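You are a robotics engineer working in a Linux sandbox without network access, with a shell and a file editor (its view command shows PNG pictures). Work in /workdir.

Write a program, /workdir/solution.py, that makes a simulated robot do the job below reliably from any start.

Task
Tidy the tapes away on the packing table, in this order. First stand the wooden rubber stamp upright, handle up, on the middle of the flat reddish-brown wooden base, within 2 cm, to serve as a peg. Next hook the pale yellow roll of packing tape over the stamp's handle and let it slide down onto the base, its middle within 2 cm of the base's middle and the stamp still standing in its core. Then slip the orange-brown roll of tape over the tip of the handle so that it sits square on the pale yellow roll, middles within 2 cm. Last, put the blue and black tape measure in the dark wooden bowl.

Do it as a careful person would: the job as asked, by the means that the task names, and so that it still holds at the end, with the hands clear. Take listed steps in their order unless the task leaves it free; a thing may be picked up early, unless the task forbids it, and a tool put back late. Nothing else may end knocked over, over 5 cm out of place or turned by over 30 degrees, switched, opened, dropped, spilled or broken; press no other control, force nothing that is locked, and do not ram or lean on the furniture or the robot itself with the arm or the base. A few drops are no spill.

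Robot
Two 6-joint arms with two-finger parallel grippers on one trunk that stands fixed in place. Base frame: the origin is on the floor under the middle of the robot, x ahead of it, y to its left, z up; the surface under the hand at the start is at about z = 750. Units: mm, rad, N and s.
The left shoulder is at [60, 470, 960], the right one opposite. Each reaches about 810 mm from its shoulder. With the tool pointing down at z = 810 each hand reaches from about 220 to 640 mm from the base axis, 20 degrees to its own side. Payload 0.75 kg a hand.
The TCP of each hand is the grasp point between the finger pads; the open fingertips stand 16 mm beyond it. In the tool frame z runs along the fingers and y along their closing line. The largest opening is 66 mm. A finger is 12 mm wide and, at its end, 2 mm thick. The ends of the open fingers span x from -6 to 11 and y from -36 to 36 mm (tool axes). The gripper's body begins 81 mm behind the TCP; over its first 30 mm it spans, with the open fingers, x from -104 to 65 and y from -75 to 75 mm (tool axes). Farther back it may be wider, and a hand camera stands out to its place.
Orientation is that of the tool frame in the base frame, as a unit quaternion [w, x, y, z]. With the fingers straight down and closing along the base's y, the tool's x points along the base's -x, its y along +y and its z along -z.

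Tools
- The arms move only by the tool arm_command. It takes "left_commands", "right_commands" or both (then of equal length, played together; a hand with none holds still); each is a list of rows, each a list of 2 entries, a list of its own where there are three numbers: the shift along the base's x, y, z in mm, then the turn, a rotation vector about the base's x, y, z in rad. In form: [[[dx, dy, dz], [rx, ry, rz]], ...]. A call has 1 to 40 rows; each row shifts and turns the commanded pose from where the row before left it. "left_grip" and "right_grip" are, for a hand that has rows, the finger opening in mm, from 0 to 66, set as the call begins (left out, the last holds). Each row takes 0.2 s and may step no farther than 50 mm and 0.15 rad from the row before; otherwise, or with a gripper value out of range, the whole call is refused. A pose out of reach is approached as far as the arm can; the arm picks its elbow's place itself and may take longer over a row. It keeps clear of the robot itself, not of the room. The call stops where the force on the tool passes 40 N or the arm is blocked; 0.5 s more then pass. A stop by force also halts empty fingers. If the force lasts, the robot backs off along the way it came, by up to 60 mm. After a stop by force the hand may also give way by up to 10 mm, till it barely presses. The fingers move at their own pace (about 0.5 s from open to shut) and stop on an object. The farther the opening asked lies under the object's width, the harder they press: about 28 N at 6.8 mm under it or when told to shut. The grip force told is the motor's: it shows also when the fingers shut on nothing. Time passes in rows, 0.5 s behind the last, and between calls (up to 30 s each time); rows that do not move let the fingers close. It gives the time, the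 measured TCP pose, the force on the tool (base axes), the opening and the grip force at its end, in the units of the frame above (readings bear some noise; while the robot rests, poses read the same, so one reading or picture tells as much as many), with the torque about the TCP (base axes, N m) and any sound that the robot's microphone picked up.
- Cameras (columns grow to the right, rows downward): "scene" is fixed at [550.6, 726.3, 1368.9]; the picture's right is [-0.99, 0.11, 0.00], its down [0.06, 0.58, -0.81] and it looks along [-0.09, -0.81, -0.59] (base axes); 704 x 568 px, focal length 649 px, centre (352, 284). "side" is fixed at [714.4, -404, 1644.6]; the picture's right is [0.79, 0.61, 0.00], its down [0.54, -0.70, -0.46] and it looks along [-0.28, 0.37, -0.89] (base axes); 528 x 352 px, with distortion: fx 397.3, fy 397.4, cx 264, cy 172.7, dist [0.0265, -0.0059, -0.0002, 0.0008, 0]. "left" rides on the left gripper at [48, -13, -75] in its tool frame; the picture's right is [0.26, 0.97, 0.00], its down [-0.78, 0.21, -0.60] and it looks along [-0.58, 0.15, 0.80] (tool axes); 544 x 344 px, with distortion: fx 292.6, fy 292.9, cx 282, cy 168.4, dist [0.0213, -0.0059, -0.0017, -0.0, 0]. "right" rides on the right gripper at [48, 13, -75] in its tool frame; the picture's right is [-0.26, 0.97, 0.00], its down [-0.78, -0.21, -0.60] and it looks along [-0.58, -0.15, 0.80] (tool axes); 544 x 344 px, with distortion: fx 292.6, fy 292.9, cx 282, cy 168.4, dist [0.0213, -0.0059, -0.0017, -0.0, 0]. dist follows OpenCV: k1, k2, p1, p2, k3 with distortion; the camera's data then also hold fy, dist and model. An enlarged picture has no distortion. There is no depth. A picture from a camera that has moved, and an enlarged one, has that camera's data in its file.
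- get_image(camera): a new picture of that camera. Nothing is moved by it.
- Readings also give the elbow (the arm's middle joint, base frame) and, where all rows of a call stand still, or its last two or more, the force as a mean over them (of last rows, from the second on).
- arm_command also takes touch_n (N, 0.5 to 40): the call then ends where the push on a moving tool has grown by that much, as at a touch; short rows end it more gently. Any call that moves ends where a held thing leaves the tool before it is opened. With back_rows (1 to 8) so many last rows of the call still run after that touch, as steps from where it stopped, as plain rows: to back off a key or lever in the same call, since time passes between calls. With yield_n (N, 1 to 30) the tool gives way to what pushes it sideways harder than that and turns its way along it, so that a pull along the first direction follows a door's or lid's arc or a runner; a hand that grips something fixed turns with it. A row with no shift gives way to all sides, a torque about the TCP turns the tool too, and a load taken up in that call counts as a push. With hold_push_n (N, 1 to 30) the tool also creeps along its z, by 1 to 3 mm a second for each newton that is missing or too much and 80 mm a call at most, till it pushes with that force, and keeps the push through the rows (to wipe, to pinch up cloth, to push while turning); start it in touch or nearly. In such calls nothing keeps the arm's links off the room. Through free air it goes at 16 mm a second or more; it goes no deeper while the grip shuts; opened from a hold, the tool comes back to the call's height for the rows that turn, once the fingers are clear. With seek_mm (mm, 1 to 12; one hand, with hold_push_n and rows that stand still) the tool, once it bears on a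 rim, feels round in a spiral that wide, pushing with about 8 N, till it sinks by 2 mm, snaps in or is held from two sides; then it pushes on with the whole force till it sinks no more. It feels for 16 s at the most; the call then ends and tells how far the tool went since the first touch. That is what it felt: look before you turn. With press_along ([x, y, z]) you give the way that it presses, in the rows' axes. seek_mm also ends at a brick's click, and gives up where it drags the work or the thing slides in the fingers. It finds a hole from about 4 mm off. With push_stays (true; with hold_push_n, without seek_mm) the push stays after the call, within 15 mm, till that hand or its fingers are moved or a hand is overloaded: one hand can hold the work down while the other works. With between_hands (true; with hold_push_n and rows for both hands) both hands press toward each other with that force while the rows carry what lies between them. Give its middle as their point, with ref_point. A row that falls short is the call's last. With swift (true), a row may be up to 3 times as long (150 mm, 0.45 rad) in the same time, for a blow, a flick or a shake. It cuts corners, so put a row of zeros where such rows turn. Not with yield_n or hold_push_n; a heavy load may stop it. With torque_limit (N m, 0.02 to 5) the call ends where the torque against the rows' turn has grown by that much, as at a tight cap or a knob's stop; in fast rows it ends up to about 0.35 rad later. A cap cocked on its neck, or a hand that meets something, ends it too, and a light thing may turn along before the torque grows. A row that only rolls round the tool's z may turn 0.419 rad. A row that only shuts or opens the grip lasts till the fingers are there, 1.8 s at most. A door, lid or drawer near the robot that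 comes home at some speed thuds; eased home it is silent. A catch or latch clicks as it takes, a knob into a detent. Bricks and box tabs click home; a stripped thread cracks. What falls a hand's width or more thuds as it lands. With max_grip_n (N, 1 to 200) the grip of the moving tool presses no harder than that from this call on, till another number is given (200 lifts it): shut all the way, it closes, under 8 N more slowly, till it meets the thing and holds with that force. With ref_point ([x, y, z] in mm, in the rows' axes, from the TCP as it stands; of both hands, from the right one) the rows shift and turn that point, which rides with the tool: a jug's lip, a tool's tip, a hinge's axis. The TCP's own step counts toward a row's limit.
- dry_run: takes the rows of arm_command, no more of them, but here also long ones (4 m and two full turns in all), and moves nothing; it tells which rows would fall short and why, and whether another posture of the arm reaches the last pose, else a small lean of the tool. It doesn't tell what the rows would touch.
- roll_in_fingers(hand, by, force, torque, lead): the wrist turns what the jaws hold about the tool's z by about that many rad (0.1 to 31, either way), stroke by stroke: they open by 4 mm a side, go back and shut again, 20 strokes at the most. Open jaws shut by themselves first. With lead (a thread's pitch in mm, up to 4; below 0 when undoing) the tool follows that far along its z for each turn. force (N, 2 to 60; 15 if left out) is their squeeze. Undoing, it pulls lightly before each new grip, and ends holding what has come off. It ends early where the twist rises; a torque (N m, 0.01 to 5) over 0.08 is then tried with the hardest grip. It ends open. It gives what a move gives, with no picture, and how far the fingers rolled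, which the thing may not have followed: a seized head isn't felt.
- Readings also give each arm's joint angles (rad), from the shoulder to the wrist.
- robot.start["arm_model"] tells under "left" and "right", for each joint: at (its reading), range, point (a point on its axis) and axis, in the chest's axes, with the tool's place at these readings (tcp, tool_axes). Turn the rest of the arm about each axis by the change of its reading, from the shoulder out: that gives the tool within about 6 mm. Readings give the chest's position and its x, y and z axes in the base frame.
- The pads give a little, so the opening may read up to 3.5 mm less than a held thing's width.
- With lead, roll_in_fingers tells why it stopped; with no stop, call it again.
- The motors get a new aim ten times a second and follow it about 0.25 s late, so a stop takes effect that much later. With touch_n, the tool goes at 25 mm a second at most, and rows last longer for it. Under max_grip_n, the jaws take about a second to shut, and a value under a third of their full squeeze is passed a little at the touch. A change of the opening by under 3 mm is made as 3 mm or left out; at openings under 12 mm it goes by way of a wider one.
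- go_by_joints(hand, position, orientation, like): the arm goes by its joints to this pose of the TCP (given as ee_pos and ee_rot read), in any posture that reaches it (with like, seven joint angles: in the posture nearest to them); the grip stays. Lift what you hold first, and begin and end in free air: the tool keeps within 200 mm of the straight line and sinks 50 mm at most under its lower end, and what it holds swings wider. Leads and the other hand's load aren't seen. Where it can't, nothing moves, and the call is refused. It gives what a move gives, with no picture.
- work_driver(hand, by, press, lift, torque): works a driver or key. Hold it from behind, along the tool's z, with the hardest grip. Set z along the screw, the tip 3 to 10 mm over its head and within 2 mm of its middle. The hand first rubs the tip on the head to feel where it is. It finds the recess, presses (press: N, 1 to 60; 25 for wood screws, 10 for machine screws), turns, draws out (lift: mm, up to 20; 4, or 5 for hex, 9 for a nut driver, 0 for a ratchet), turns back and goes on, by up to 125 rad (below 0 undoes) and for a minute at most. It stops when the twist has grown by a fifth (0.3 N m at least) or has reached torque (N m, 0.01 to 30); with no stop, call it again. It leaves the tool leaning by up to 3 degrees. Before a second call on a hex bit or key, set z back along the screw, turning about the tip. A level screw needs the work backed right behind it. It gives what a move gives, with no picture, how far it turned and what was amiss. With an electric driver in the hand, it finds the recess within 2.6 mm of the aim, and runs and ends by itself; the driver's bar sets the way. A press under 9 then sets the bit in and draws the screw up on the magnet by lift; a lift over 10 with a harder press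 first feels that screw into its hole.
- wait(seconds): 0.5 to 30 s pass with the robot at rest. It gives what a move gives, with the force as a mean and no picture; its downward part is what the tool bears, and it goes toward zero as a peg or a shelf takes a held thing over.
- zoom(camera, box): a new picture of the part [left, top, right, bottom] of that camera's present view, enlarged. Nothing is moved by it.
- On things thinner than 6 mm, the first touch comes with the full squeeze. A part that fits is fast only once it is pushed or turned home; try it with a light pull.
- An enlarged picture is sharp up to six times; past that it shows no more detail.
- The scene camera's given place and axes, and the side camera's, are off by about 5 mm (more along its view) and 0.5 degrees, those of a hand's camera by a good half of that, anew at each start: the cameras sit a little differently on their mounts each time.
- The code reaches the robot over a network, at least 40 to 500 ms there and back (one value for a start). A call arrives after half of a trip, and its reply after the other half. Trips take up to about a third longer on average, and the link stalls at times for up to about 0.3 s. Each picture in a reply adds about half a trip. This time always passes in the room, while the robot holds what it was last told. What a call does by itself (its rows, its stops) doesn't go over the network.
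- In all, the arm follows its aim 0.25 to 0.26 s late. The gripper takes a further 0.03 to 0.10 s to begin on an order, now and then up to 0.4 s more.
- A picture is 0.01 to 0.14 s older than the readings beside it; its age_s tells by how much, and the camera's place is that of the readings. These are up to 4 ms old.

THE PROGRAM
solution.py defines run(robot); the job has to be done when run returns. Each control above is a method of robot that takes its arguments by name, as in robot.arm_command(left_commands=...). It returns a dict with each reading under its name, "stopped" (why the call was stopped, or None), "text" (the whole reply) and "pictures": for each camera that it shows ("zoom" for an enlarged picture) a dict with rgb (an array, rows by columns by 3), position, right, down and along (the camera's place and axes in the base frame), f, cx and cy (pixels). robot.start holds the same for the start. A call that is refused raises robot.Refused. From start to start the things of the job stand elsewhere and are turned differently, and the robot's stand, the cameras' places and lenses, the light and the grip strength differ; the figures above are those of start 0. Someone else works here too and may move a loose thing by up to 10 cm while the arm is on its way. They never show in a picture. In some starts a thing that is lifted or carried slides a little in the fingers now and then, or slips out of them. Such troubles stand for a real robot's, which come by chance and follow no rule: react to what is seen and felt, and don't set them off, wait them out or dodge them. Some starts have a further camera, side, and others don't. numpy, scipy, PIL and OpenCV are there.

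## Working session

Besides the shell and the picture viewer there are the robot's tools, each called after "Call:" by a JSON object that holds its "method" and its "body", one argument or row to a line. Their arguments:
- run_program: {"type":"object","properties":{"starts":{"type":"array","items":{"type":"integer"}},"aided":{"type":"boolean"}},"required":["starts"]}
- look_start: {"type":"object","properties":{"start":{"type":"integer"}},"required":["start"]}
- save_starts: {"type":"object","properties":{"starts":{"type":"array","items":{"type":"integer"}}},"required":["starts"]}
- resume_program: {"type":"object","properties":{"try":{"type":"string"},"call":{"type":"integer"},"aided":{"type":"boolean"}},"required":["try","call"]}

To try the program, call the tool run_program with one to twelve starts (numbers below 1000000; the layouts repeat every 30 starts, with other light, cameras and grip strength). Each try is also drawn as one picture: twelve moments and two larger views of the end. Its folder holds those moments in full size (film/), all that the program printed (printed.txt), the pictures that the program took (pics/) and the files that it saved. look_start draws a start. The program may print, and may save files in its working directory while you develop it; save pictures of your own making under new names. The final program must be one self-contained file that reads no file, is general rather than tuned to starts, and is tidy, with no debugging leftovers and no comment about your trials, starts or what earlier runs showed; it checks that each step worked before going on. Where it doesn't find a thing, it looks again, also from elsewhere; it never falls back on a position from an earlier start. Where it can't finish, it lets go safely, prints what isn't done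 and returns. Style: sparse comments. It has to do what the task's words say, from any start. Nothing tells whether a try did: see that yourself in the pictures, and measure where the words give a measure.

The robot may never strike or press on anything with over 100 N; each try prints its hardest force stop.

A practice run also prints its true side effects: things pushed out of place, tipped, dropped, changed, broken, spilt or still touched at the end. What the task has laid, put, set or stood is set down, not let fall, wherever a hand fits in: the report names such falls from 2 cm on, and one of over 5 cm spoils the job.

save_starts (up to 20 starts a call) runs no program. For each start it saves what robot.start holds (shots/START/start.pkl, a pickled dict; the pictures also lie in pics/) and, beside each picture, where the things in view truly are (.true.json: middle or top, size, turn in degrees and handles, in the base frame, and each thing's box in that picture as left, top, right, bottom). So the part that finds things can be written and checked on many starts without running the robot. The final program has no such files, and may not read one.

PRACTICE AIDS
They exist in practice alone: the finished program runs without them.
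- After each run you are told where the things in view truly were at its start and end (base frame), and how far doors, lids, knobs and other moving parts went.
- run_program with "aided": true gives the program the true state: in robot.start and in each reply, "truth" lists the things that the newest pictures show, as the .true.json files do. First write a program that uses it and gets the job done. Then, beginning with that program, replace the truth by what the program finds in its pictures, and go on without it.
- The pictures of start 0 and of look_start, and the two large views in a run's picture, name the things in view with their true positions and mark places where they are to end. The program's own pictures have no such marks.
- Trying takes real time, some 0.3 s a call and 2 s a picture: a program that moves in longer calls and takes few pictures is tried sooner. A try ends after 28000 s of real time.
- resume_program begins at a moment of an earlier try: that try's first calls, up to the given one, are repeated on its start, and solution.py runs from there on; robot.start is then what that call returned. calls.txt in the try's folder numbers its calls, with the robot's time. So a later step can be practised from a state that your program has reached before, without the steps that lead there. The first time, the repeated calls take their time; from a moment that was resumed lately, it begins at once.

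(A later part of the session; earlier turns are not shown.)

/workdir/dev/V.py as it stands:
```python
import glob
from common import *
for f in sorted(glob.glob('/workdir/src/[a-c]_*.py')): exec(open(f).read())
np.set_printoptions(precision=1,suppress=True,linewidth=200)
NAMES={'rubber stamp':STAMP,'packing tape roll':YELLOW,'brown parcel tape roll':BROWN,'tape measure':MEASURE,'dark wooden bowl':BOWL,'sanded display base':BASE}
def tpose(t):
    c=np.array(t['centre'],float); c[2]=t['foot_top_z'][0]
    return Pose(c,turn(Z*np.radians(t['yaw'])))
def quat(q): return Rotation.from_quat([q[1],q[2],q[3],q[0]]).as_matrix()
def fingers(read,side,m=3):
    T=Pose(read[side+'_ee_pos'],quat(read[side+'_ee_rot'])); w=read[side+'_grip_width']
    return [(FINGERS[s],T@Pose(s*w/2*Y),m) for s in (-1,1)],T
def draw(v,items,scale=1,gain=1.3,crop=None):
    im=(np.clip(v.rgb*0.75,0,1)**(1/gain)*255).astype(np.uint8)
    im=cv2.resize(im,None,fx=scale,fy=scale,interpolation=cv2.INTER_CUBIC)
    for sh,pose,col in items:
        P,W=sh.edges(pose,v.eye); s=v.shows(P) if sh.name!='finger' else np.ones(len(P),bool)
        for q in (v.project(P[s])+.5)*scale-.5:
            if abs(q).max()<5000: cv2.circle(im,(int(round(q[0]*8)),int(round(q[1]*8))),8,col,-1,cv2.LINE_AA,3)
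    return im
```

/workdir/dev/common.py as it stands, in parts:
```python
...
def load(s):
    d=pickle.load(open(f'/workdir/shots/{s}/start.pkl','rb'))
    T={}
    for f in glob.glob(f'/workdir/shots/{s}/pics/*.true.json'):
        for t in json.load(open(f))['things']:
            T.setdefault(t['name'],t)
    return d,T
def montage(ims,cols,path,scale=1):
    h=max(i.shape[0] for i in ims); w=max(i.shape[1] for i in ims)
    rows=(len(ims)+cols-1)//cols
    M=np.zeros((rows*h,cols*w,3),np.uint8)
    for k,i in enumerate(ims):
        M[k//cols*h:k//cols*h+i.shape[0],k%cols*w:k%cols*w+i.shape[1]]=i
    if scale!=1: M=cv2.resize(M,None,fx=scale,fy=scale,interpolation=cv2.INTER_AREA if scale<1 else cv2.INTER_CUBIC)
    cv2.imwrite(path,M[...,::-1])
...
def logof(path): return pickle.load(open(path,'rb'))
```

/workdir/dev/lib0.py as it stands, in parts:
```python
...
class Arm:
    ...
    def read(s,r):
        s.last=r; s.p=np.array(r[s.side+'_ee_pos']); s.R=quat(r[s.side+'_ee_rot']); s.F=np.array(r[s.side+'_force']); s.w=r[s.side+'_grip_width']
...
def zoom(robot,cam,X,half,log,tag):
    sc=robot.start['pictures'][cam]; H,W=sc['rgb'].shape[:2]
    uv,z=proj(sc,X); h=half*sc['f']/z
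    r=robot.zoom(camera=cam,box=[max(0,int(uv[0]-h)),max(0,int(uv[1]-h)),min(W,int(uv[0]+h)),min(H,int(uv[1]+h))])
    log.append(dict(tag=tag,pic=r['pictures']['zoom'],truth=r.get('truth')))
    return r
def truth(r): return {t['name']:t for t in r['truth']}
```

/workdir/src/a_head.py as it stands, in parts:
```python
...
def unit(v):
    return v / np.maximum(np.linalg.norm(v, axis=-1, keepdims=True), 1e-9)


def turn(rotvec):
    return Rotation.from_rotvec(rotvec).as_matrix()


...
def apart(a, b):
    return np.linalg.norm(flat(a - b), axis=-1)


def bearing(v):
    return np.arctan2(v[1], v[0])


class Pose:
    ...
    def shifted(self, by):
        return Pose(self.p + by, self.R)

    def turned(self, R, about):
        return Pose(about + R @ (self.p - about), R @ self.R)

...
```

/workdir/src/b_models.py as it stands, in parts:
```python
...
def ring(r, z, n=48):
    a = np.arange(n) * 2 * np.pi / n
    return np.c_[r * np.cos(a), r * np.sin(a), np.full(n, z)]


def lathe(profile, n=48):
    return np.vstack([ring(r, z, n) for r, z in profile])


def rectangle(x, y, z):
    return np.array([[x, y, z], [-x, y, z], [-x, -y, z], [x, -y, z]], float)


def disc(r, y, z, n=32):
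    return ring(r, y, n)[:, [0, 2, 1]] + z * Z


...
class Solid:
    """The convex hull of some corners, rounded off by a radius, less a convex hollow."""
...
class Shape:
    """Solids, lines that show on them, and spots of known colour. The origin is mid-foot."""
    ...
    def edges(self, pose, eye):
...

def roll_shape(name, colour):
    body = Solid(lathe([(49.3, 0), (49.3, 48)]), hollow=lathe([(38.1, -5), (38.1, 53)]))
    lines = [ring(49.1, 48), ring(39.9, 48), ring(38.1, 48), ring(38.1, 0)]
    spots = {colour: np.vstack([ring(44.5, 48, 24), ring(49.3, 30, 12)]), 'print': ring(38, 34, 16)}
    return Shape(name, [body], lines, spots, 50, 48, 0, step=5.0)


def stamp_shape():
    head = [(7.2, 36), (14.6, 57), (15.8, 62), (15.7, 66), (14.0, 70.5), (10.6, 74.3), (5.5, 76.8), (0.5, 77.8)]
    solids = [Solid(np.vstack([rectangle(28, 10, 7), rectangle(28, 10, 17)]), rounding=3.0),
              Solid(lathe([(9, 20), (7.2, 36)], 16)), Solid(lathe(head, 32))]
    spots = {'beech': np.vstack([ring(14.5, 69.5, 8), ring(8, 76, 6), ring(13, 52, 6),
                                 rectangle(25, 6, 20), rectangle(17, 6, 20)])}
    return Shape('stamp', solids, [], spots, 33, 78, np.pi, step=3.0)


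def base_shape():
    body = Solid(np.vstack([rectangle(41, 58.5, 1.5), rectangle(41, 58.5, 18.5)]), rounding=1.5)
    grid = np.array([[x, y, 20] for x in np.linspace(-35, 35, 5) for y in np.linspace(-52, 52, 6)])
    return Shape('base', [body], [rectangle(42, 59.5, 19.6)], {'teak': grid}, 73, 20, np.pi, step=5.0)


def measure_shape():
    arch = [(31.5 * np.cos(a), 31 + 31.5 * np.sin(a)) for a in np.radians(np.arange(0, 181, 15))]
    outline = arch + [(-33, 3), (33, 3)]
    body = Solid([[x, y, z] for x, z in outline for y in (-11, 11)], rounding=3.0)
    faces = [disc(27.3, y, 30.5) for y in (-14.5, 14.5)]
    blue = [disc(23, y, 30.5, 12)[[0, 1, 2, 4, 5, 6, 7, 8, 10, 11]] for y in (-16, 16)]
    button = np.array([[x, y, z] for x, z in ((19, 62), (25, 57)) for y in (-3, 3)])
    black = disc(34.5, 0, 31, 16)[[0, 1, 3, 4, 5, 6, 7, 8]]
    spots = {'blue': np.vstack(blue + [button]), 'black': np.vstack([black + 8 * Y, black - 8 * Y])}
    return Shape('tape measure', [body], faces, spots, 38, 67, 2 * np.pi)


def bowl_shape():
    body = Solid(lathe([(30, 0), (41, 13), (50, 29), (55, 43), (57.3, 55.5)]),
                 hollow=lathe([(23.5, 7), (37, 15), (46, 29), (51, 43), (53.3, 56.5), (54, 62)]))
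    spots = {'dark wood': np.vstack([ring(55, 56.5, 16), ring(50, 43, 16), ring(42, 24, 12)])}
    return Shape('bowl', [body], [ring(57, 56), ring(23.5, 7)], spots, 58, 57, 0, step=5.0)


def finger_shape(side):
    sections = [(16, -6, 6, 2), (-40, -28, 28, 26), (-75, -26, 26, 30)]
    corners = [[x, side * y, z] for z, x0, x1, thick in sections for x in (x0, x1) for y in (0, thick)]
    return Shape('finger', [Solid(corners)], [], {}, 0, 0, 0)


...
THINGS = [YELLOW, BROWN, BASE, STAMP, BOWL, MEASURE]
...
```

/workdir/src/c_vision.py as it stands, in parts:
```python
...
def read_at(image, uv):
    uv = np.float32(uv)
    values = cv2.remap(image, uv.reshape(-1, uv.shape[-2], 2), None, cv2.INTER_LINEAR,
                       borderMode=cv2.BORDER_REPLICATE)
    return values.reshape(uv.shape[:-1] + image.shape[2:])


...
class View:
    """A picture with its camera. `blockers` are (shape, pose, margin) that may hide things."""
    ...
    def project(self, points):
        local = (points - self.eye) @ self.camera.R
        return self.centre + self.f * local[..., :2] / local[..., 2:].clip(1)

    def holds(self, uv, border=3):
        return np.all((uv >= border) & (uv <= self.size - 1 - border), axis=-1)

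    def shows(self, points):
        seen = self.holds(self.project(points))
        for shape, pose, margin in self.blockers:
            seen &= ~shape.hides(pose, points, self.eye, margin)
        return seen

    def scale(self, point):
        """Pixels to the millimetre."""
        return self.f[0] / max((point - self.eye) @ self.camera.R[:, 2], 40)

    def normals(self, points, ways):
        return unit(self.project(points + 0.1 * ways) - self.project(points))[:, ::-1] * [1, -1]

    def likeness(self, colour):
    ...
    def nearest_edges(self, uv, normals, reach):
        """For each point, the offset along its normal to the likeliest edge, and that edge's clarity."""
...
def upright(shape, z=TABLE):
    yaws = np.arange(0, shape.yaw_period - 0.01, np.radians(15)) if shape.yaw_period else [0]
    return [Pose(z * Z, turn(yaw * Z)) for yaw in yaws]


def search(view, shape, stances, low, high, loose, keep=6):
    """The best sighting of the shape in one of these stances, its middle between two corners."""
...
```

View /workdir/dev/a.png

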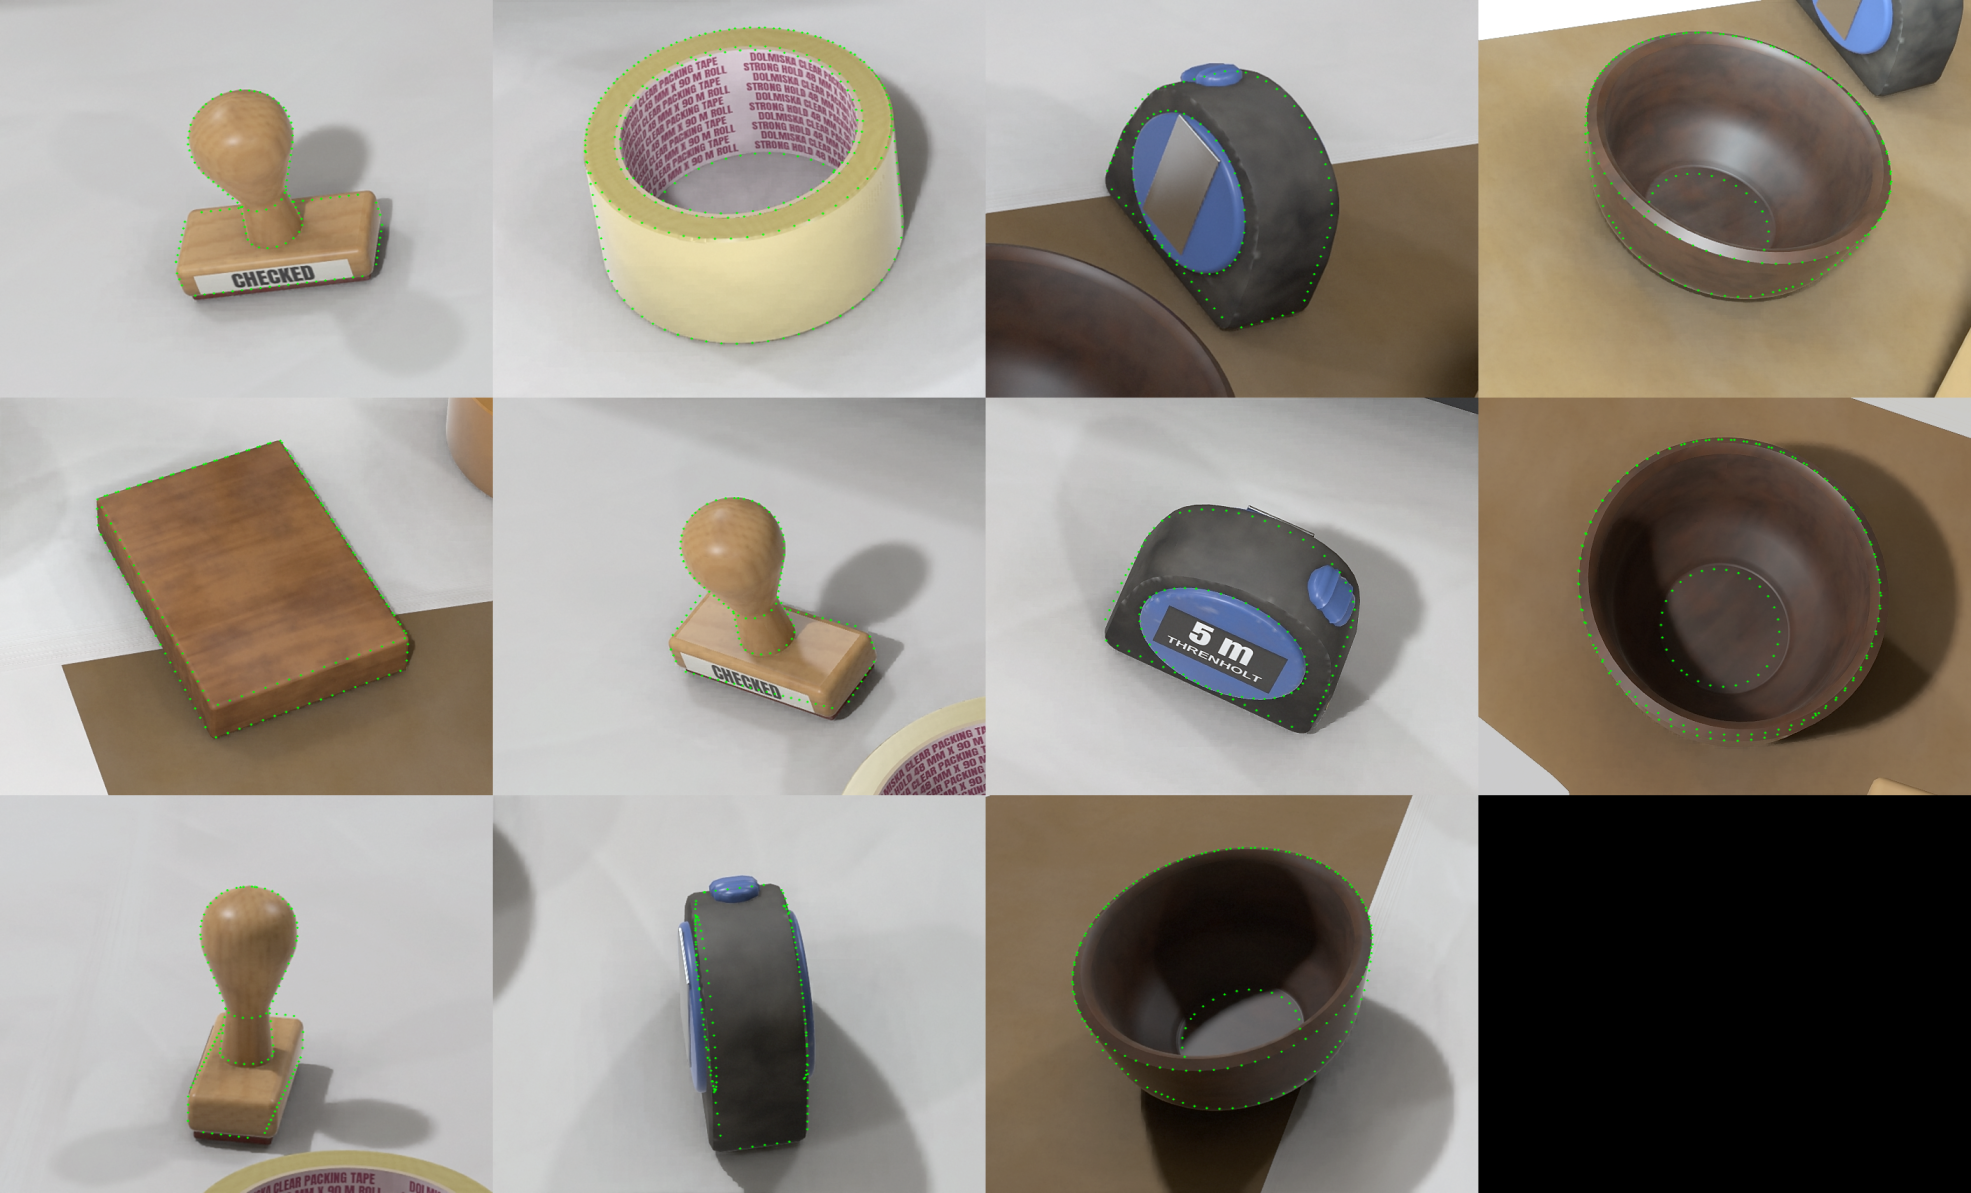

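```bash
cd /workdir; cat > solution.py <<'E'
import sys; sys.path.insert(0,'/workdir/dev')
from lib0 import *
def run(robot):
    log=[]
    T=truth(robot.start)
    for cam in ('scene','side'):
      for n in ['rubber stamp','packing tape roll','brown parcel tape roll','tape measure','dark wooden bowl','sanded display base']:
        try:
            if n in T: zoom(robot,cam,T[n]['centre'],80 if n[0] in 'sd' else 65,log,n); log[-1]['cam']=cam
        except robot.Refused: pass
    pickle.dump(log,open('log.pkl','wb'))
E
```

```text
(no output)
```

Call:
{"method": "run_program", "body": {
  "starts": [2,17,24,30],
  "aided": true
}}

```text
start 2: the program ran to its end; ended at 1 s after 12 calls; force stops 0; side effects: none; picture: runs/007_start2/film.png
truly, at the start (base frame, mm): rubber stamp middle [310.0, -276.0, 789.0], turned 90.0 degrees; sanded display base middle [332.0, 77.0, 760.0], turned -54.0 degrees; packing tape roll middle [309.0, -151.0, 774.0], turned 25.0 degrees; brown parcel tape roll middle [343.0, 331.0, 774.0], turned -22.0 degrees; tape measure middle [489.0, 472.0, 783.0], turned -15.0 degrees; wood bowl top [629.0, 259.0, 757.0], turned 30.0 degrees; dark wooden bowl middle [629.0, 259.0, 778.0], turned 30.0 degrees; dark red pen middle [577.0, 113.0, 757.0], turned 78.0 degrees
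truly, at the end (base frame, mm): rubber stamp middle [310.0, -276.0, 789.0], turned 90.0 degrees; sanded display base middle [332.0, 77.0, 760.0], turned -54.0 degrees; packing tape roll middle [309.0, -151.0, 774.0], turned 25.0 degrees; brown parcel tape roll middle [343.0, 331.0, 774.0], turned -22.0 degrees; tape measure middle [489.0, 472.0, 783.0], turned -15.0 degrees; wood bowl top [629.0, 259.0, 757.0], turned 30.0 degrees; dark wooden bowl middle [629.0, 259.0, 778.0], turned 30.0 degrees; dark red pen middle [577.0, 113.0, 757.0], turned 78.0 degrees

start 17: the program ran to its end; ended at 4 s after 12 calls; force stops 0; side effects: none; picture: runs/007_start17/film.png
truly, at the start (base frame, mm): rubber stamp middle [462.0, -245.0, 789.0], turned 90.0 degrees; sanded display base middle [422.0, 3.0, 760.0], turned -103.0 degrees; packing tape roll middle [347.0, -176.0, 774.0], turned -103.0 degrees; brown parcel tape roll middle [433.0, 134.0, 774.0], turned 103.0 degrees; tape measure middle [419.0, 372.0, 783.0], turned -14.0 degrees; wood bowl top [554.0, 316.0, 757.0], turned 10.0 degrees; dark wooden bowl middle [554.0, 316.0, 778.0], turned 10.0 degrees; dark red pen middle [577.0, 63.0, 757.0], turned 78.0 degrees
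truly, at the end (base frame, mm): rubber stamp middle [462.0, -245.0, 789.0], turned 90.0 degrees; sanded display base middle [422.0, 3.0, 760.0], turned -103.0 degrees; packing tape roll middle [347.0, -176.0, 774.0], turned -103.0 degrees; brown parcel tape roll middle [433.0, 134.0, 774.0], turned 103.0 degrees; tape measure middle [419.0, 372.0, 783.0], turned -14.0 degrees; wood bowl top [554.0, 316.0, 757.0], turned 10.0 degrees; dark wooden bowl middle [554.0, 316.0, 778.0], turned 10.0 degrees; dark red pen middle [577.0, 63.0, 757.0], turned 78.0 degrees

start 24: the program ran to its end; ended at 1 s after 12 calls; force stops 0; side effects: none; picture: runs/007_start24/film.png
truly, at the start (base frame, mm): rubber stamp middle [381.0, -255.0, 789.0], turned 90.0 degrees; sanded display base middle [466.0, -19.0, 760.0], turned 43.0 degrees; packing tape roll middle [489.0, -189.0, 774.0], turned 148.0 degrees; brown parcel tape roll middle [349.0, 150.0, 774.0], turned 20.0 degrees; tape measure middle [360.0, 411.0, 783.0], turned -102.0 degrees; wood bowl top [676.0, 157.0, 757.0], turned -69.0 degrees; dark red pen middle [627.0, 13.0, 757.0], turned 78.0 degrees; dark wooden bowl middle [676.0, 157.0, 778.0], turned -69.0 degrees; white wrapping sheet middle [747.0, -169.0, 751.0], its own corners [[817.0, -409.0, 751.0], [936.0, -6.0, 751.0], [677.0, 71.0, 752.0], [558.0, -332.0, 750.0]], 100% lying open; carving wrapped in paper middle [674.0, -414.0, 766.0], turned 174.0 degrees; white wrapping sheet middle [756.0, -178.0, 751.0], its own corners [[836.0, -414.0, 751.0], [938.0, -7.0, 751.0], [676.0, 58.0, 751.0], [574.0, -349.0, 750.0]], 100% lying open
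truly, at the end (base frame, mm): rubber stamp middle [381.0, -255.0, 789.0], turned 90.0 degrees; sanded display base middle [466.0, -19.0, 760.0], turned 43.0 degrees; packing tape roll middle [489.0, -189.0, 774.0], turned 148.0 degrees; brown parcel tape roll middle [349.0, 150.0, 774.0], turned 20.0 degrees; tape measure middle [360.0, 411.0, 783.0], turned -102.0 degrees; wood bowl top [676.0, 157.0, 757.0], turned -69.0 degrees; dark red pen middle [627.0, 13.0, 757.0], turned 78.0 degrees; dark wooden bowl middle [676.0, 157.0, 778.0], turned -69.0 degrees; white wrapping sheet middle [747.0, -169.0, 751.0], its own corners [[817.0, -409.0, 751.0], [936.0, -6.0, 751.0], [677.0, 71.0, 752.0], [558.0, -332.0, 750.0]], 100% lying open; carving wrapped in paper middle [674.0, -414.0, 766.0], turned 174.0 degrees; white wrapping sheet middle [756.0, -178.0, 751.0], its own corners [[836.0, -414.0, 751.0], [938.0, -7.0, 751.0], [676.0, 58.0, 751.0], [574.0, -349.0, 750.0]], 100% lying open

start 30: the program ran to its end; ended at 2 s after 10 calls; force stops 0; side effects: none; picture: runs/007_start30/film.png
truly, at the start (base frame, mm): rubber stamp middle [542.0, -340.0, 789.0], turned 90.0 degrees; sanded display base middle [428.0, -77.0, 760.0], turned 45.0 degrees; packing tape roll middle [393.0, -251.0, 774.0], turned 14.0 degrees; brown parcel tape roll middle [408.0, 103.0, 774.0], turned -49.0 degrees; tape measure middle [402.0, 325.0, 783.0], turned 43.0 degrees; wood bowl top [689.0, 111.0, 757.0], turned -4.0 degrees
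truly, at the end (base frame, mm): rubber stamp middle [542.0, -340.0, 789.0], turned 90.0 degrees; sanded display base middle [428.0, -77.0, 760.0], turned 45.0 degrees; packing tape roll middle [393.0, -251.0, 774.0], turned 14.0 degrees; brown parcel tape roll middle [408.0, 103.0, 774.0], turned -49.0 degrees; tape measure middle [402.0, 325.0, 783.0], turned 43.0 degrees; wood bowl top [689.0, 111.0, 757.0], turned -4.0 degrees
```

```bash
cd /workdir/dev; cat > calib.py <<'E'
from V import *
from scipy.spatial import cKDTree
from scipy.optimize import least_squares
import sys
sets=[]
for d,s in (('006',4),('006',28),('006',35),('007',2),('007',17),('007',24),('007',30)):
    o=logof('../runs/%s_start%d/log.pkl'%(d,s)); _,T=load(s)
    if 'dark wooden bowl' not in T: T['dark wooden bowl']=load(0)[1]['dark wooden bowl']
    for cam in ('scene','side'):
        rs=[r for r in o if r['tag'] in NAMES and 'side' not in r and r.get('cam','scene')==cam]
        if not rs: continue
        obs=[]
        for r in rs:
            sh=NAMES[r['tag']]
            if sh not in (YELLOW,BROWN,BASE): continue
            v=View(r['pic']); tp=tpose(T[r['tag']])
            g=search(v,sh,[Pose(750*Z,tp.R)],tp.p-25,tp.p+25,[50,50,10,.01,.01,.1])
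            if g and g.score>0.7: obs.append((g.pose,tp,sh))
        if len(obs)<2: continue
        eye=v.eye
        def C(x): return Pose().turned(turn(x[3:]),eye).shifted(x[:3])
        def res(x):
            c=C(x); out=[x[:3]/6,x[3:]/.01]
            for g,tp,sh in obs:
                e=c(g(sh.middle))-tp(sh.middle); a=unit(tp.p-eye)
                out+=[(e-a*(e@a))/.4,[e@a/4],((c@g).up-Z)/.005]
            return np.concatenate(out)
        sol=least_squares(res,np.zeros(6)); c=C(sol.x)
        print(s,cam,len(obs),sol.x[:3],np.degrees(sol.x[3:]),[(sh.name[0:2],round((c(g(sh.middle))-tp(sh.middle))@unit(tp.p-eye),1)) for g,tp,sh in obs])
        for r in rs: sets.append((s,r['tag'],r['pic'],c.p,c.R,T[r['tag']]))
pickle.dump(sets,open('sets.pkl','wb'))
E
python3 calib.py
cat > calib2.py <<'E'
from V import *
from scipy.spatial import cKDTree
import sys
sets=logof('sets.pkl')
def stamp(q):
    head=[(q[0],36),(q[1],50),(q[2],58),(q[3],63),(q[4],68),(q[5],72.5),(q[6],76),(0.5,q[7])]
    solids=[Solid(np.vstack([rectangle(q[8],q[9],q[10]),rectangle(q[8],q[9],q[11])]),rounding=2.5),Solid(lathe([(q[12],20),(q[0],36)],16)),Solid(lathe(head,32))]
    return Shape('stamp',solids,[],STAMP.spots,33,78,np.pi,step=2)
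def measure(q):
    arch=[(q[0]+q[1]*np.cos(a),q[2]+q[3]*np.sin(a)) for a in np.radians(np.arange(0,181,15))]
    body=Solid([[x,y+q[7],z] for x,z in arch+[(q[4],2),(q[5],2)] for y in (-q[6],q[6])],rounding=2)
    faces=[disc(q[8],y+q[7],q[9])+q[11]*X for y in (-q[10],q[10])]
    return Shape('m',[body],faces,MEASURE.spots,38,67,2*np.pi,step=2)
def bowl(q):
    body=Solid(lathe([(q[0],0),(q[1],13),(q[2],29),(q[3],43),(q[4],q[5])]),hollow=lathe([(23.5,7),(37,15),(46,29),(50,43),(q[6],q[7]),(q[6]+1,62)]))
    return Shape('bowl',[body],[ring(q[4],q[5]),ring(q[6],q[7]),ring(q[8],q[9])],BOWL.spots,58,57,0,step=3)
def roll(q):
    body=Solid(lathe([(q[0],0),(q[0],q[1])]),hollow=lathe([(q[2],-5),(q[2],53)]))
    return Shape('r',[body],[ring(q[4],q[1]),ring(q[3],q[1]),ring(q[2],q[1]),ring(q[2],0)],YELLOW.spots,50,48,0,step=3)
def base(q):
    body=Solid(np.vstack([rectangle(q[0],q[1],1.5),rectangle(q[0],q[1],q[2])]),rounding=1.5)
    return Shape('b',[body],[rectangle(q[0]+q[3],q[1]+q[3],q[2]+q[3])],BASE.spots,73,20,np.pi,step=3)
J={'rubber stamp':(stamp,[7.2,12,15,16,15.2,12.5,7.5,78,28.5,12,6,17.5,9]),
'tape measure':(measure,[0,33,31,32.5,-34,34,13,0,27.3,30.5,15.5,0]),
'dark wooden bowl':(bowl,[30,41,50,55,57.3,55,53,56,24,7]),
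'packing tape roll':(roll,[49.3,48,38.1,39.9,49.1]),'brown parcel tape roll':(roll,[49.3,48,38.1,39.9,49.1]),'sanded display base':(base,[41,58.5,18.5,1])}
ims=[]
for name,(mk,q0) in J.items():
    q=np.array(q0,float); vs=[(View(p,Pose(cp,cR)),tpose(t)) for s,n,p,cp,cR,t in sets if n==name]
    for it,reach in enumerate((3,3,2,2,1.5,1.2,1,1)):
        sh=mk(q); alts=[mk(q+0.2*e) for e in np.eye(len(q))]
        A=[];B=[];W=[];poses=[]
        for v,tp in vs:
            g=fit(v,sh,tp,[.1,.1,.1,.002,.002,.005] if it<2 else [.25,.25,.2,.004,.004,.008],reaches=(reach,reach)); pose=g.pose; poses.append(pose)
            if g.outline<0.4: continue
            P,Wy=sh.edges(pose,v.eye); s=v.shows(P); P=P[s]; n=v.normals(P,Wy[s]); uv=v.project(P); k=v.scale(pose.p)
            off,cl=v.nearest_edges(uv,n,reach*k)
            D=[]
            for a in alts:
                P2,W2=a.edges(pose,v.eye); d,i=cKDTree(np.c_[P2,3*W2]).query(np.c_[P,3*Wy[s]]); n2=v.normals(P2,W2)[i]
                dd=np.sum((v.project(P2[i])-uv)*n2,1)*np.sign(np.sum(n2*n,1))/k/0.2
                D.append(np.where(abs(dd)<1.5,dd,0))
            A.append(np.array(D).T);B.append(off/k);W.append(cl/(1+(off/k/(reach/2))**2)**2)
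        A=np.vstack(A);B=np.concatenate(B);W=np.concatenate(W)
        q=q+np.linalg.solve(A.T*W@A+3*np.eye(len(q)),A.T@(W*B)-1*(q-q0))
    print(name,np.round(q,2).tolist(),'rms',np.sqrt(np.sum(W*B*B)/W.sum()).round(2), 'meanW',W.mean().round(2))
    if name in('rubber stamp','tape measure','dark wooden bowl'):
        for (v,tp),pose in list(zip(vs,poses))[:4]: ims.append(draw(v,[(sh,pose,(0,255,0))])[60:-30,100:-100])
montage(ims,4,'a.png',0.85)
E
python3 calib2.py
```

```text
4 scene 3 [ 5.3 -0.3  3.3] [-0.1 -0.3  0. ] [('ye', np.float64(1.1)), ('br', np.float64(0.3)), ('ba', np.float64(3.7))]
28 scene 3 [ 0.1 -1.5  0.2] [0.2 0.1 0.4] [('ye', np.float64(0.7)), ('br', np.float64(-0.7)), ('ba', np.float64(2.3))]
35 scene 3 [ 0.5 -0.9  3. ] [ 0.2 -0.  -0.1] [('ye', np.float64(1.7)), ('br', np.float64(0.2)), ('ba', np.float64(0.1))]
2 scene 3 [ 0.5  1.2 -0.6] [ 0.5 -0.1  0.1] [('ye', np.float64(1.1)), ('br', np.float64(-4.2)), ('ba', np.float64(3.9))]
2 side 3 [-3.3 -0.1 -0.6] [0.1 0.3 0. ] [('ye', np.float64(-2.0)), ('br', np.float64(-2.8)), ('ba', np.float64(1.0))]
17 scene 3 [1.8 0.  4.7] [ 0.2 -0.  -0. ] [('ye', np.float64(-2.1)), ('br', np.float64(-3.4)), ('ba', np.float64(3.5))]
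17 side 3 [-2.2 -2.1  5.7] [ 0.   0.  -0.1] [('ye', np.float64(4.8)), ('br', np.float64(-1.5)), ('ba', np.float64(-0.1))]
24 scene 3 [-4.9  3.3  6.7] [0.2 0.1 0.2] [('ye', np.float64(-1.5)), ('br', np.float64(0.9)), ('ba', np.float64(2.4))]
24 side 3 [0.1 3.7 2.4] [0.2 0.  0. ] [('ye', np.float64(4.9)), ('br', np.float64(1.7)), ('ba', np.float64(-1.2))]
30 scene 3 [2.1 4.  6.2] [ 0.4  0.1 -0.1] [('ye', np.float64(1.2)), ('br', np.float64(1.5)), ('ba', np.float64(3.5))]
30 side 3 [-1.7  3.9 -2.7] [0.  0.2 0.1] [('ye', np.float64(-0.5)), ('br', np.float64(0.3)), ('ba', np.float64(0.6))]
rubber stamp [7.14, 12.01, 15.69, 15.54, 14.82, 11.51, 6.19, 78.0, 28.39, 12.36, 5.91, 14.68, 8.8] rms 0.14 meanW 0.71
tape measure [0.04, 33.11, 32.56, 32.84, -33.87, 34.45, 13.46, -0.47, 27.51, 33.87, 16.22, -1.39] rms 0.24 meanW 0.48
dark wooden bowl [29.34, 43.72, 52.14, 54.94, 58.04, 55.21, 54.61, 57.81, 24.16, 7.16] rms 0.14 meanW 0.69
packing tape roll [49.45, 47.65, 38.28, 39.94, 49.19] rms 0.17 meanW 0.7
brown parcel tape roll [49.46, 47.69, 38.27, 39.98, 49.35] rms 0.19 meanW 0.66
sanded display base [40.95, 58.45, 17.95, 1.15] rms 0.13 meanW 0.78
```

View /workdir/dev/a.png

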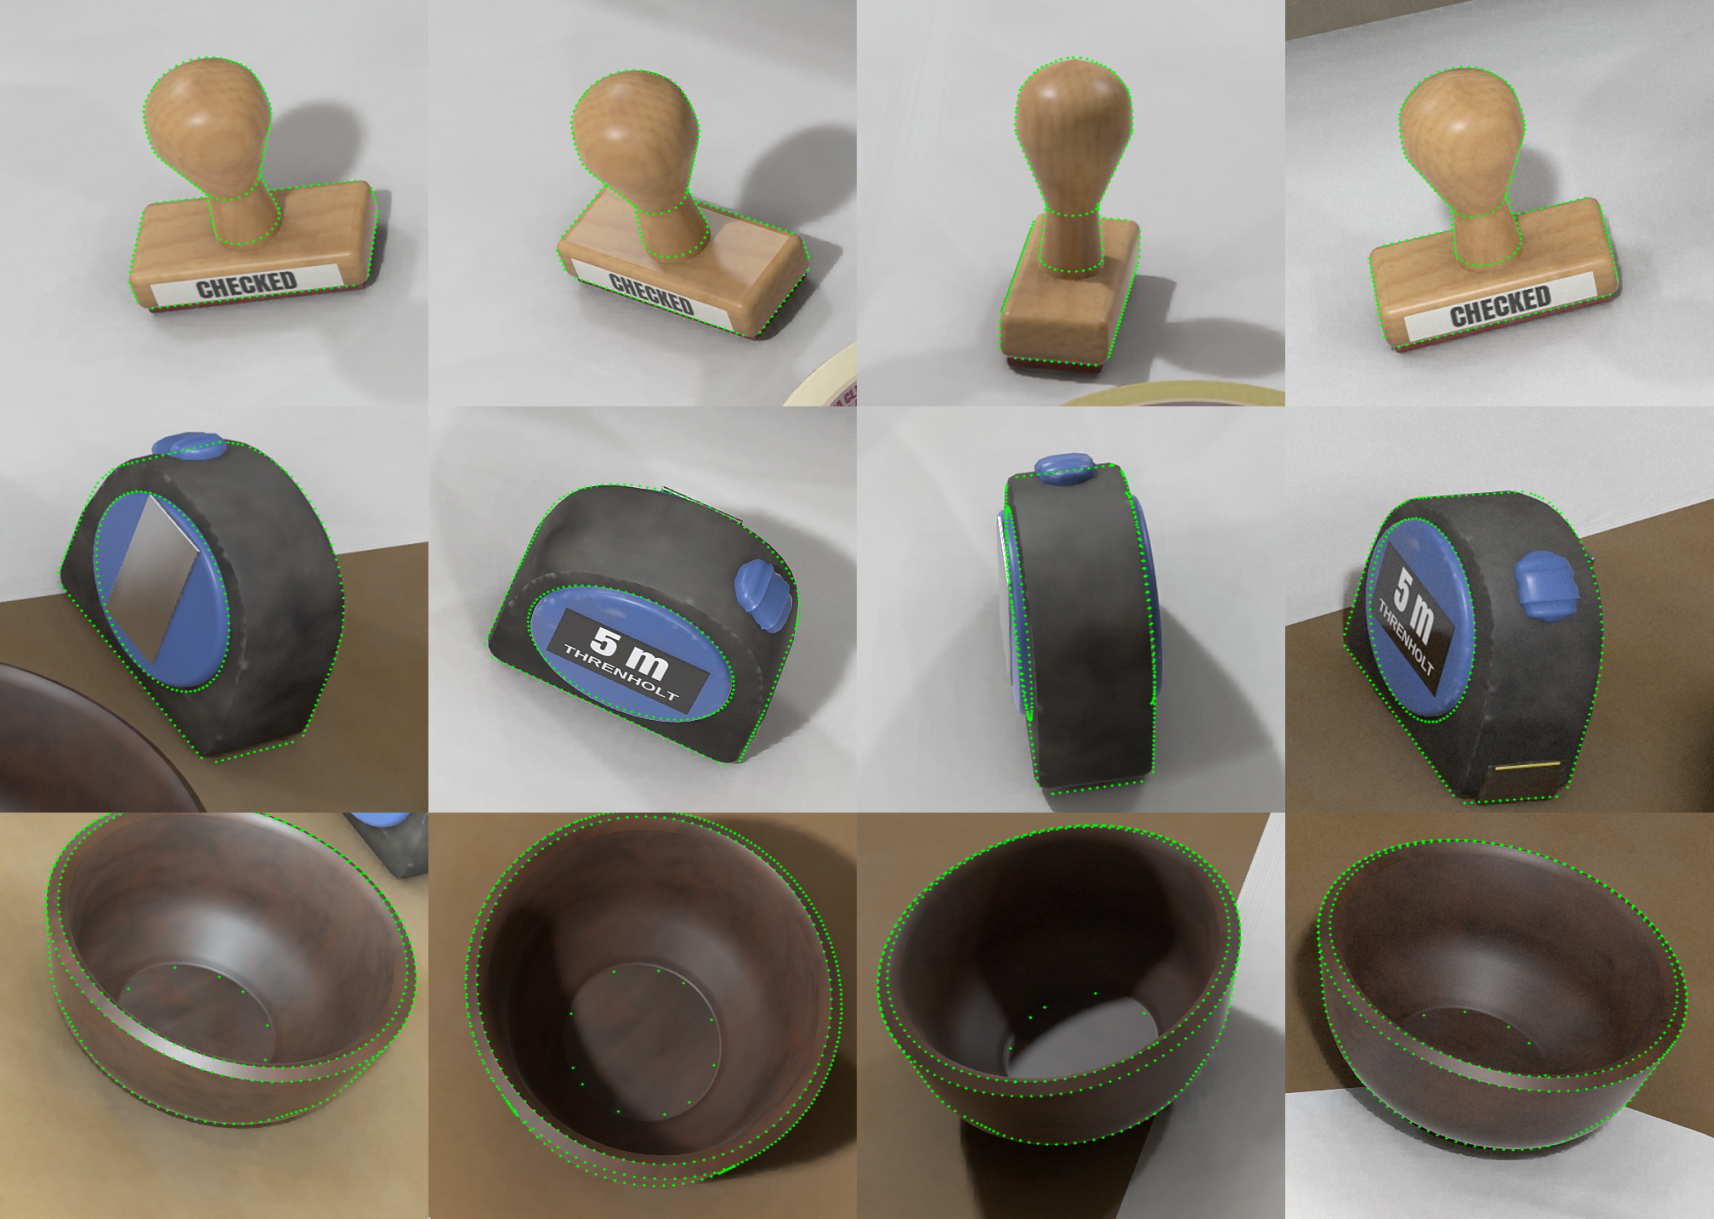

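```bash
cd /workdir; python3 - <<'E'
s=open('src/b_models.py').read()
a=s.index('def roll_shape'); b=s.index('def finger_shape')
s=s[:a]+'''def roll_shape(name, colour):
    body = Solid(lathe([(49.4, 0), (49.4, 47.7)]), hollow=lathe([(38.3, -5), (38.3, 53)]))
    lines = [ring(49.3, 47.7), ring(40, 47.7), ring(38.3, 47.7), ring(38.3, 0)]
    spots = {colour: np.vstack([ring(44.5, 48, 24), ring(49.4, 30, 12)]), 'print': ring(38, 34, 16)}
    return Shape(name, [body], lines, spots, 50, 48, 0, step=5.0)


def stamp_shape():
    head = [(7.2, 36), (12.3, 50), (15.4, 58.5), (15.8, 63), (14.8, 68), (11.5, 72.5), (6.2, 76), (0.5, 78)]
    solids = [Solid(np.vstack([rectangle(28.4, 12.4, 5.9), rectangle(28.4, 12.4, 14.7)]), rounding=2.5),
              Solid(lathe([(8.9, 18), (7.2, 36)], 16)), Solid(lathe(head, 32))]
    spots = {'beech': np.vstack([ring(14.5, 69, 8), ring(8, 75, 6), ring(13, 52, 6),
                                 rectangle(25, 8, 17.5), rectangle(17, 8, 17.5)])}
    return Shape('stamp', solids, [], spots, 34, 78, np.pi, step=3.0)


def base_shape():
    body = Solid(np.vstack([rectangle(41, 58.5, 1.5), rectangle(41, 58.5, 18.2)]), rounding=1.5)
    grid = np.array([[x, y, 20] for x in np.linspace(-35, 35, 5) for y in np.linspace(-52, 52, 6)])
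    return Shape('base', [body], [rectangle(42.1, 59.6, 19.3)], {'teak': grid}, 73, 20, np.pi, step=5.0)


def measure_shape():
    arch = [(32.5 * np.cos(a) - 0.7, 33 + 32.3 * np.sin(a)) for a in np.radians(np.arange(0, 181, 15))]
    outline = arch + [(-33.5, 3), (34, 3)]
    body = Solid([[x, y, z] for x, z in outline for y in (-13.5, 13.5)], rounding=2.0)
    faces = [disc(27.5, y, 33.8) - 1.4 * X for y in (-16.3, 16.3)]
    blue = [disc(23, y, 33.8, 12)[[0, 1, 2, 4, 5, 6, 7, 8, 10, 11]] for y in (-17.5, 17.5)]
    button = np.array([[x, y, z] for x, z in ((19, 64), (25, 59)) for y in (-3, 3)])
    black = disc(34.5, 0, 33, 16)[[0, 1, 3, 4, 5, 6, 7, 8]]
    spots = {'blue': np.vstack(blue + [button]), 'black': np.vstack([black + 9 * Y, black - 9 * Y])}
    return Shape('tape measure', [body], faces, spots, 39, 67, 2 * np.pi)


def bowl_shape():
    body = Solid(lathe([(29, 0), (43.5, 13), (52, 29), (55.5, 43), (57.5, 55)]),
                 hollow=lathe([(26, 6), (39, 15), (47, 29), (51, 43), (53.5, 57), (54, 62)]))
    spots = {'dark wood': np.vstack([ring(55.5, 56.5, 16), ring(50, 43, 16), ring(43, 24, 12)])}
    return Shape('bowl', [body], [ring(57.4, 55.3), ring(24.2, 7.2)], spots, 58, 57, 0, step=5.0)


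'''+s[b:]
open('src/b_models.py','w').write(s)
E
cd dev; cat > t2.py <<'E'
from V import *
import time,sys
from multiprocessing import Pool
def one(s):
    d,T=load(s); out=[]
    if 'dark wooden bowl' not in T: T['dark wooden bowl']=dict(centre=T['wood bowl']['top'],foot_top_z=[750],yaw=0) if 'wood bowl' in T else None
    for cam in ('scene','side'):
        if cam not in d['pictures']: continue
        v=View(d['pictures'][cam])
        for n,sh in NAMES.items():
            if not T.get(n): continue
            tp=tpose(T[n]); t0=time.time()
            g=search(v,sh,upright(sh),[200,-620],[780,620],[50,50,1,.005,.005,.3])
            e=apart(g.pose.p,tp.p) if g else 999
            ye=np.degrees(bearing((g.pose.R@tp.R.T)[:,0])) if g else 0
            cols={}
            if e<25:
                v.likeness('blue')
                for c,p in v.spots(sh,g.pose).items():
                    if len(p): cols[c]=read_at(v.cache['logs'],v.project(p))
            out.append(dict(s=s,cam=cam,n=sh.name,e=e,ye=ye,sc=(g.score,g.outline,g.colour) if g else (0,0,0),t=time.time()-t0,cols=cols,inview=v.holds(v.project(tp(sh.middle)),10)))
    return out
if __name__=='__main__':
    S=sorted(int(x) for x in os.listdir('../shots'))
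    R=sum(Pool(2).map(one,S),[])
    pickle.dump(R,open('t2.pkl','wb'))
    for cam in ('scene','side'):
      for sh in THINGS:
        r=[x for x in R if x['n']==sh.name and x['cam']==cam]; ok=[x for x in r if x['e']<25]
        print(cam,sh.name,len(ok),'/',len(r),'err max %.0f'%max(x['e'] for x in ok),'score min %.2f med %.2f'%(min(x['sc'][0] for x in ok),np.median([x['sc'][0] for x in ok])),'t %.1f'%np.mean([x['t'] for x in r]),'bad',[(x['s'],int(x['inview']),round(float(x['sc'][0]),2)) for x in r if x['e']>=25], 'yaw',[(x['s'],int(x['ye'])) for x in ok if sh.yaw_period and abs((x['ye']+90)%180-90)>10])
    for c in COLOURS:
        a=np.vstack([x['cols'][c] for x in R if c in x['cols']])
        print(c,np.round(np.percentile(a,[5,25,50,75,95],axis=0).T,2).round(2).tolist().__repr__()[:0],[[round(float(q),2) for q in row] for row in np.percentile(a,[5,25,50,75,95],axis=0).T])
E
OMP_NUM_THREADS=1 python3 t2.py
```

```text
scene yellow roll 40 / 40 err max 19 score min 0.70 med 0.82 t 0.6 bad [] yaw []
scene brown roll 40 / 40 err max 21 score min 0.58 med 0.82 t 0.5 bad [] yaw []
scene base 40 / 40 err max 19 score min 0.71 med 0.89 t 1.1 bad [] yaw []
scene stamp 40 / 40 err max 24 score min 0.48 med 0.59 t 1.0 bad [] yaw []
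scene bowl 40 / 40 err max 21 score min 0.44 med 0.69 t 0.4 bad [] yaw []
scene tape measure 40 / 40 err max 24 score min 0.54 med 0.74 t 5.4 bad [] yaw []
side yellow roll 40 / 40 err max 14 score min 0.64 med 0.85 t 0.6 bad [] yaw []
side brown roll 40 / 40 err max 15 score min 0.60 med 0.76 t 0.5 bad [] yaw []
side base 40 / 40 err max 20 score min 0.46 med 0.86 t 1.2 bad [] yaw []
side stamp 40 / 40 err max 14 score min 0.43 med 0.51 t 1.0 bad [] yaw []
side bowl 40 / 40 err max 16 score min 0.44 med 0.63 t 0.4 bad [] yaw []
side tape measure 38 / 40 err max 18 score min 0.47 med 0.76 t 5.7 bad [(12, 1, 0.55), (34, 1, 0.41)] yaw []
yellow  [[0.02, 0.06, 0.08, 0.08, 0.09], [0.08, 0.22, 0.32, 0.43, 0.5], [-0.51, -0.39, -0.32, -0.19, 0.06]]
orange  [[0.13, 0.25, 0.31, 0.35, 0.38], [0.12, 0.29, 0.44, 0.6, 0.71], [-0.95, -0.83, -0.75, -0.65, -0.41]]
print  [[0.12, 0.2, 0.26, 0.29, 0.36], [-0.14, -0.12, -0.08, -0.01, 0.19], [-1.08, -0.71, -0.51, -0.4, -0.26]]
beech  [[0.09, 0.14, 0.22, 0.25, 0.28], [0.1, 0.17, 0.31, 0.38, 0.43], [-0.67, -0.5, -0.41, -0.29, -0.15]]
teak  [[0.32, 0.37, 0.39, 0.41, 0.43], [0.29, 0.36, 0.4, 0.44, 0.5], [-1.19, -1.07, -0.99, -0.92, -0.8]]
blue  [[-0.25, -0.18, -0.11, -0.04, 0.03], [-0.46, -0.38, -0.29, -0.14, -0.01], [-1.58, -1.15, -0.93, -0.76, -0.54]]
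black  [[-0.04, 0.0, 0.02, 0.03, 0.11], [-0.12, 0.0, 0.03, 0.05, 0.13], [-1.85, -1.43, -1.2, -1.03, -0.68]]
dark wood  [[0.12, 0.23, 0.3, 0.35, 0.41], [0.04, 0.14, 0.2, 0.27, 0.36], [-3.05, -2.09, -1.81, -1.56, -1.04]]
```

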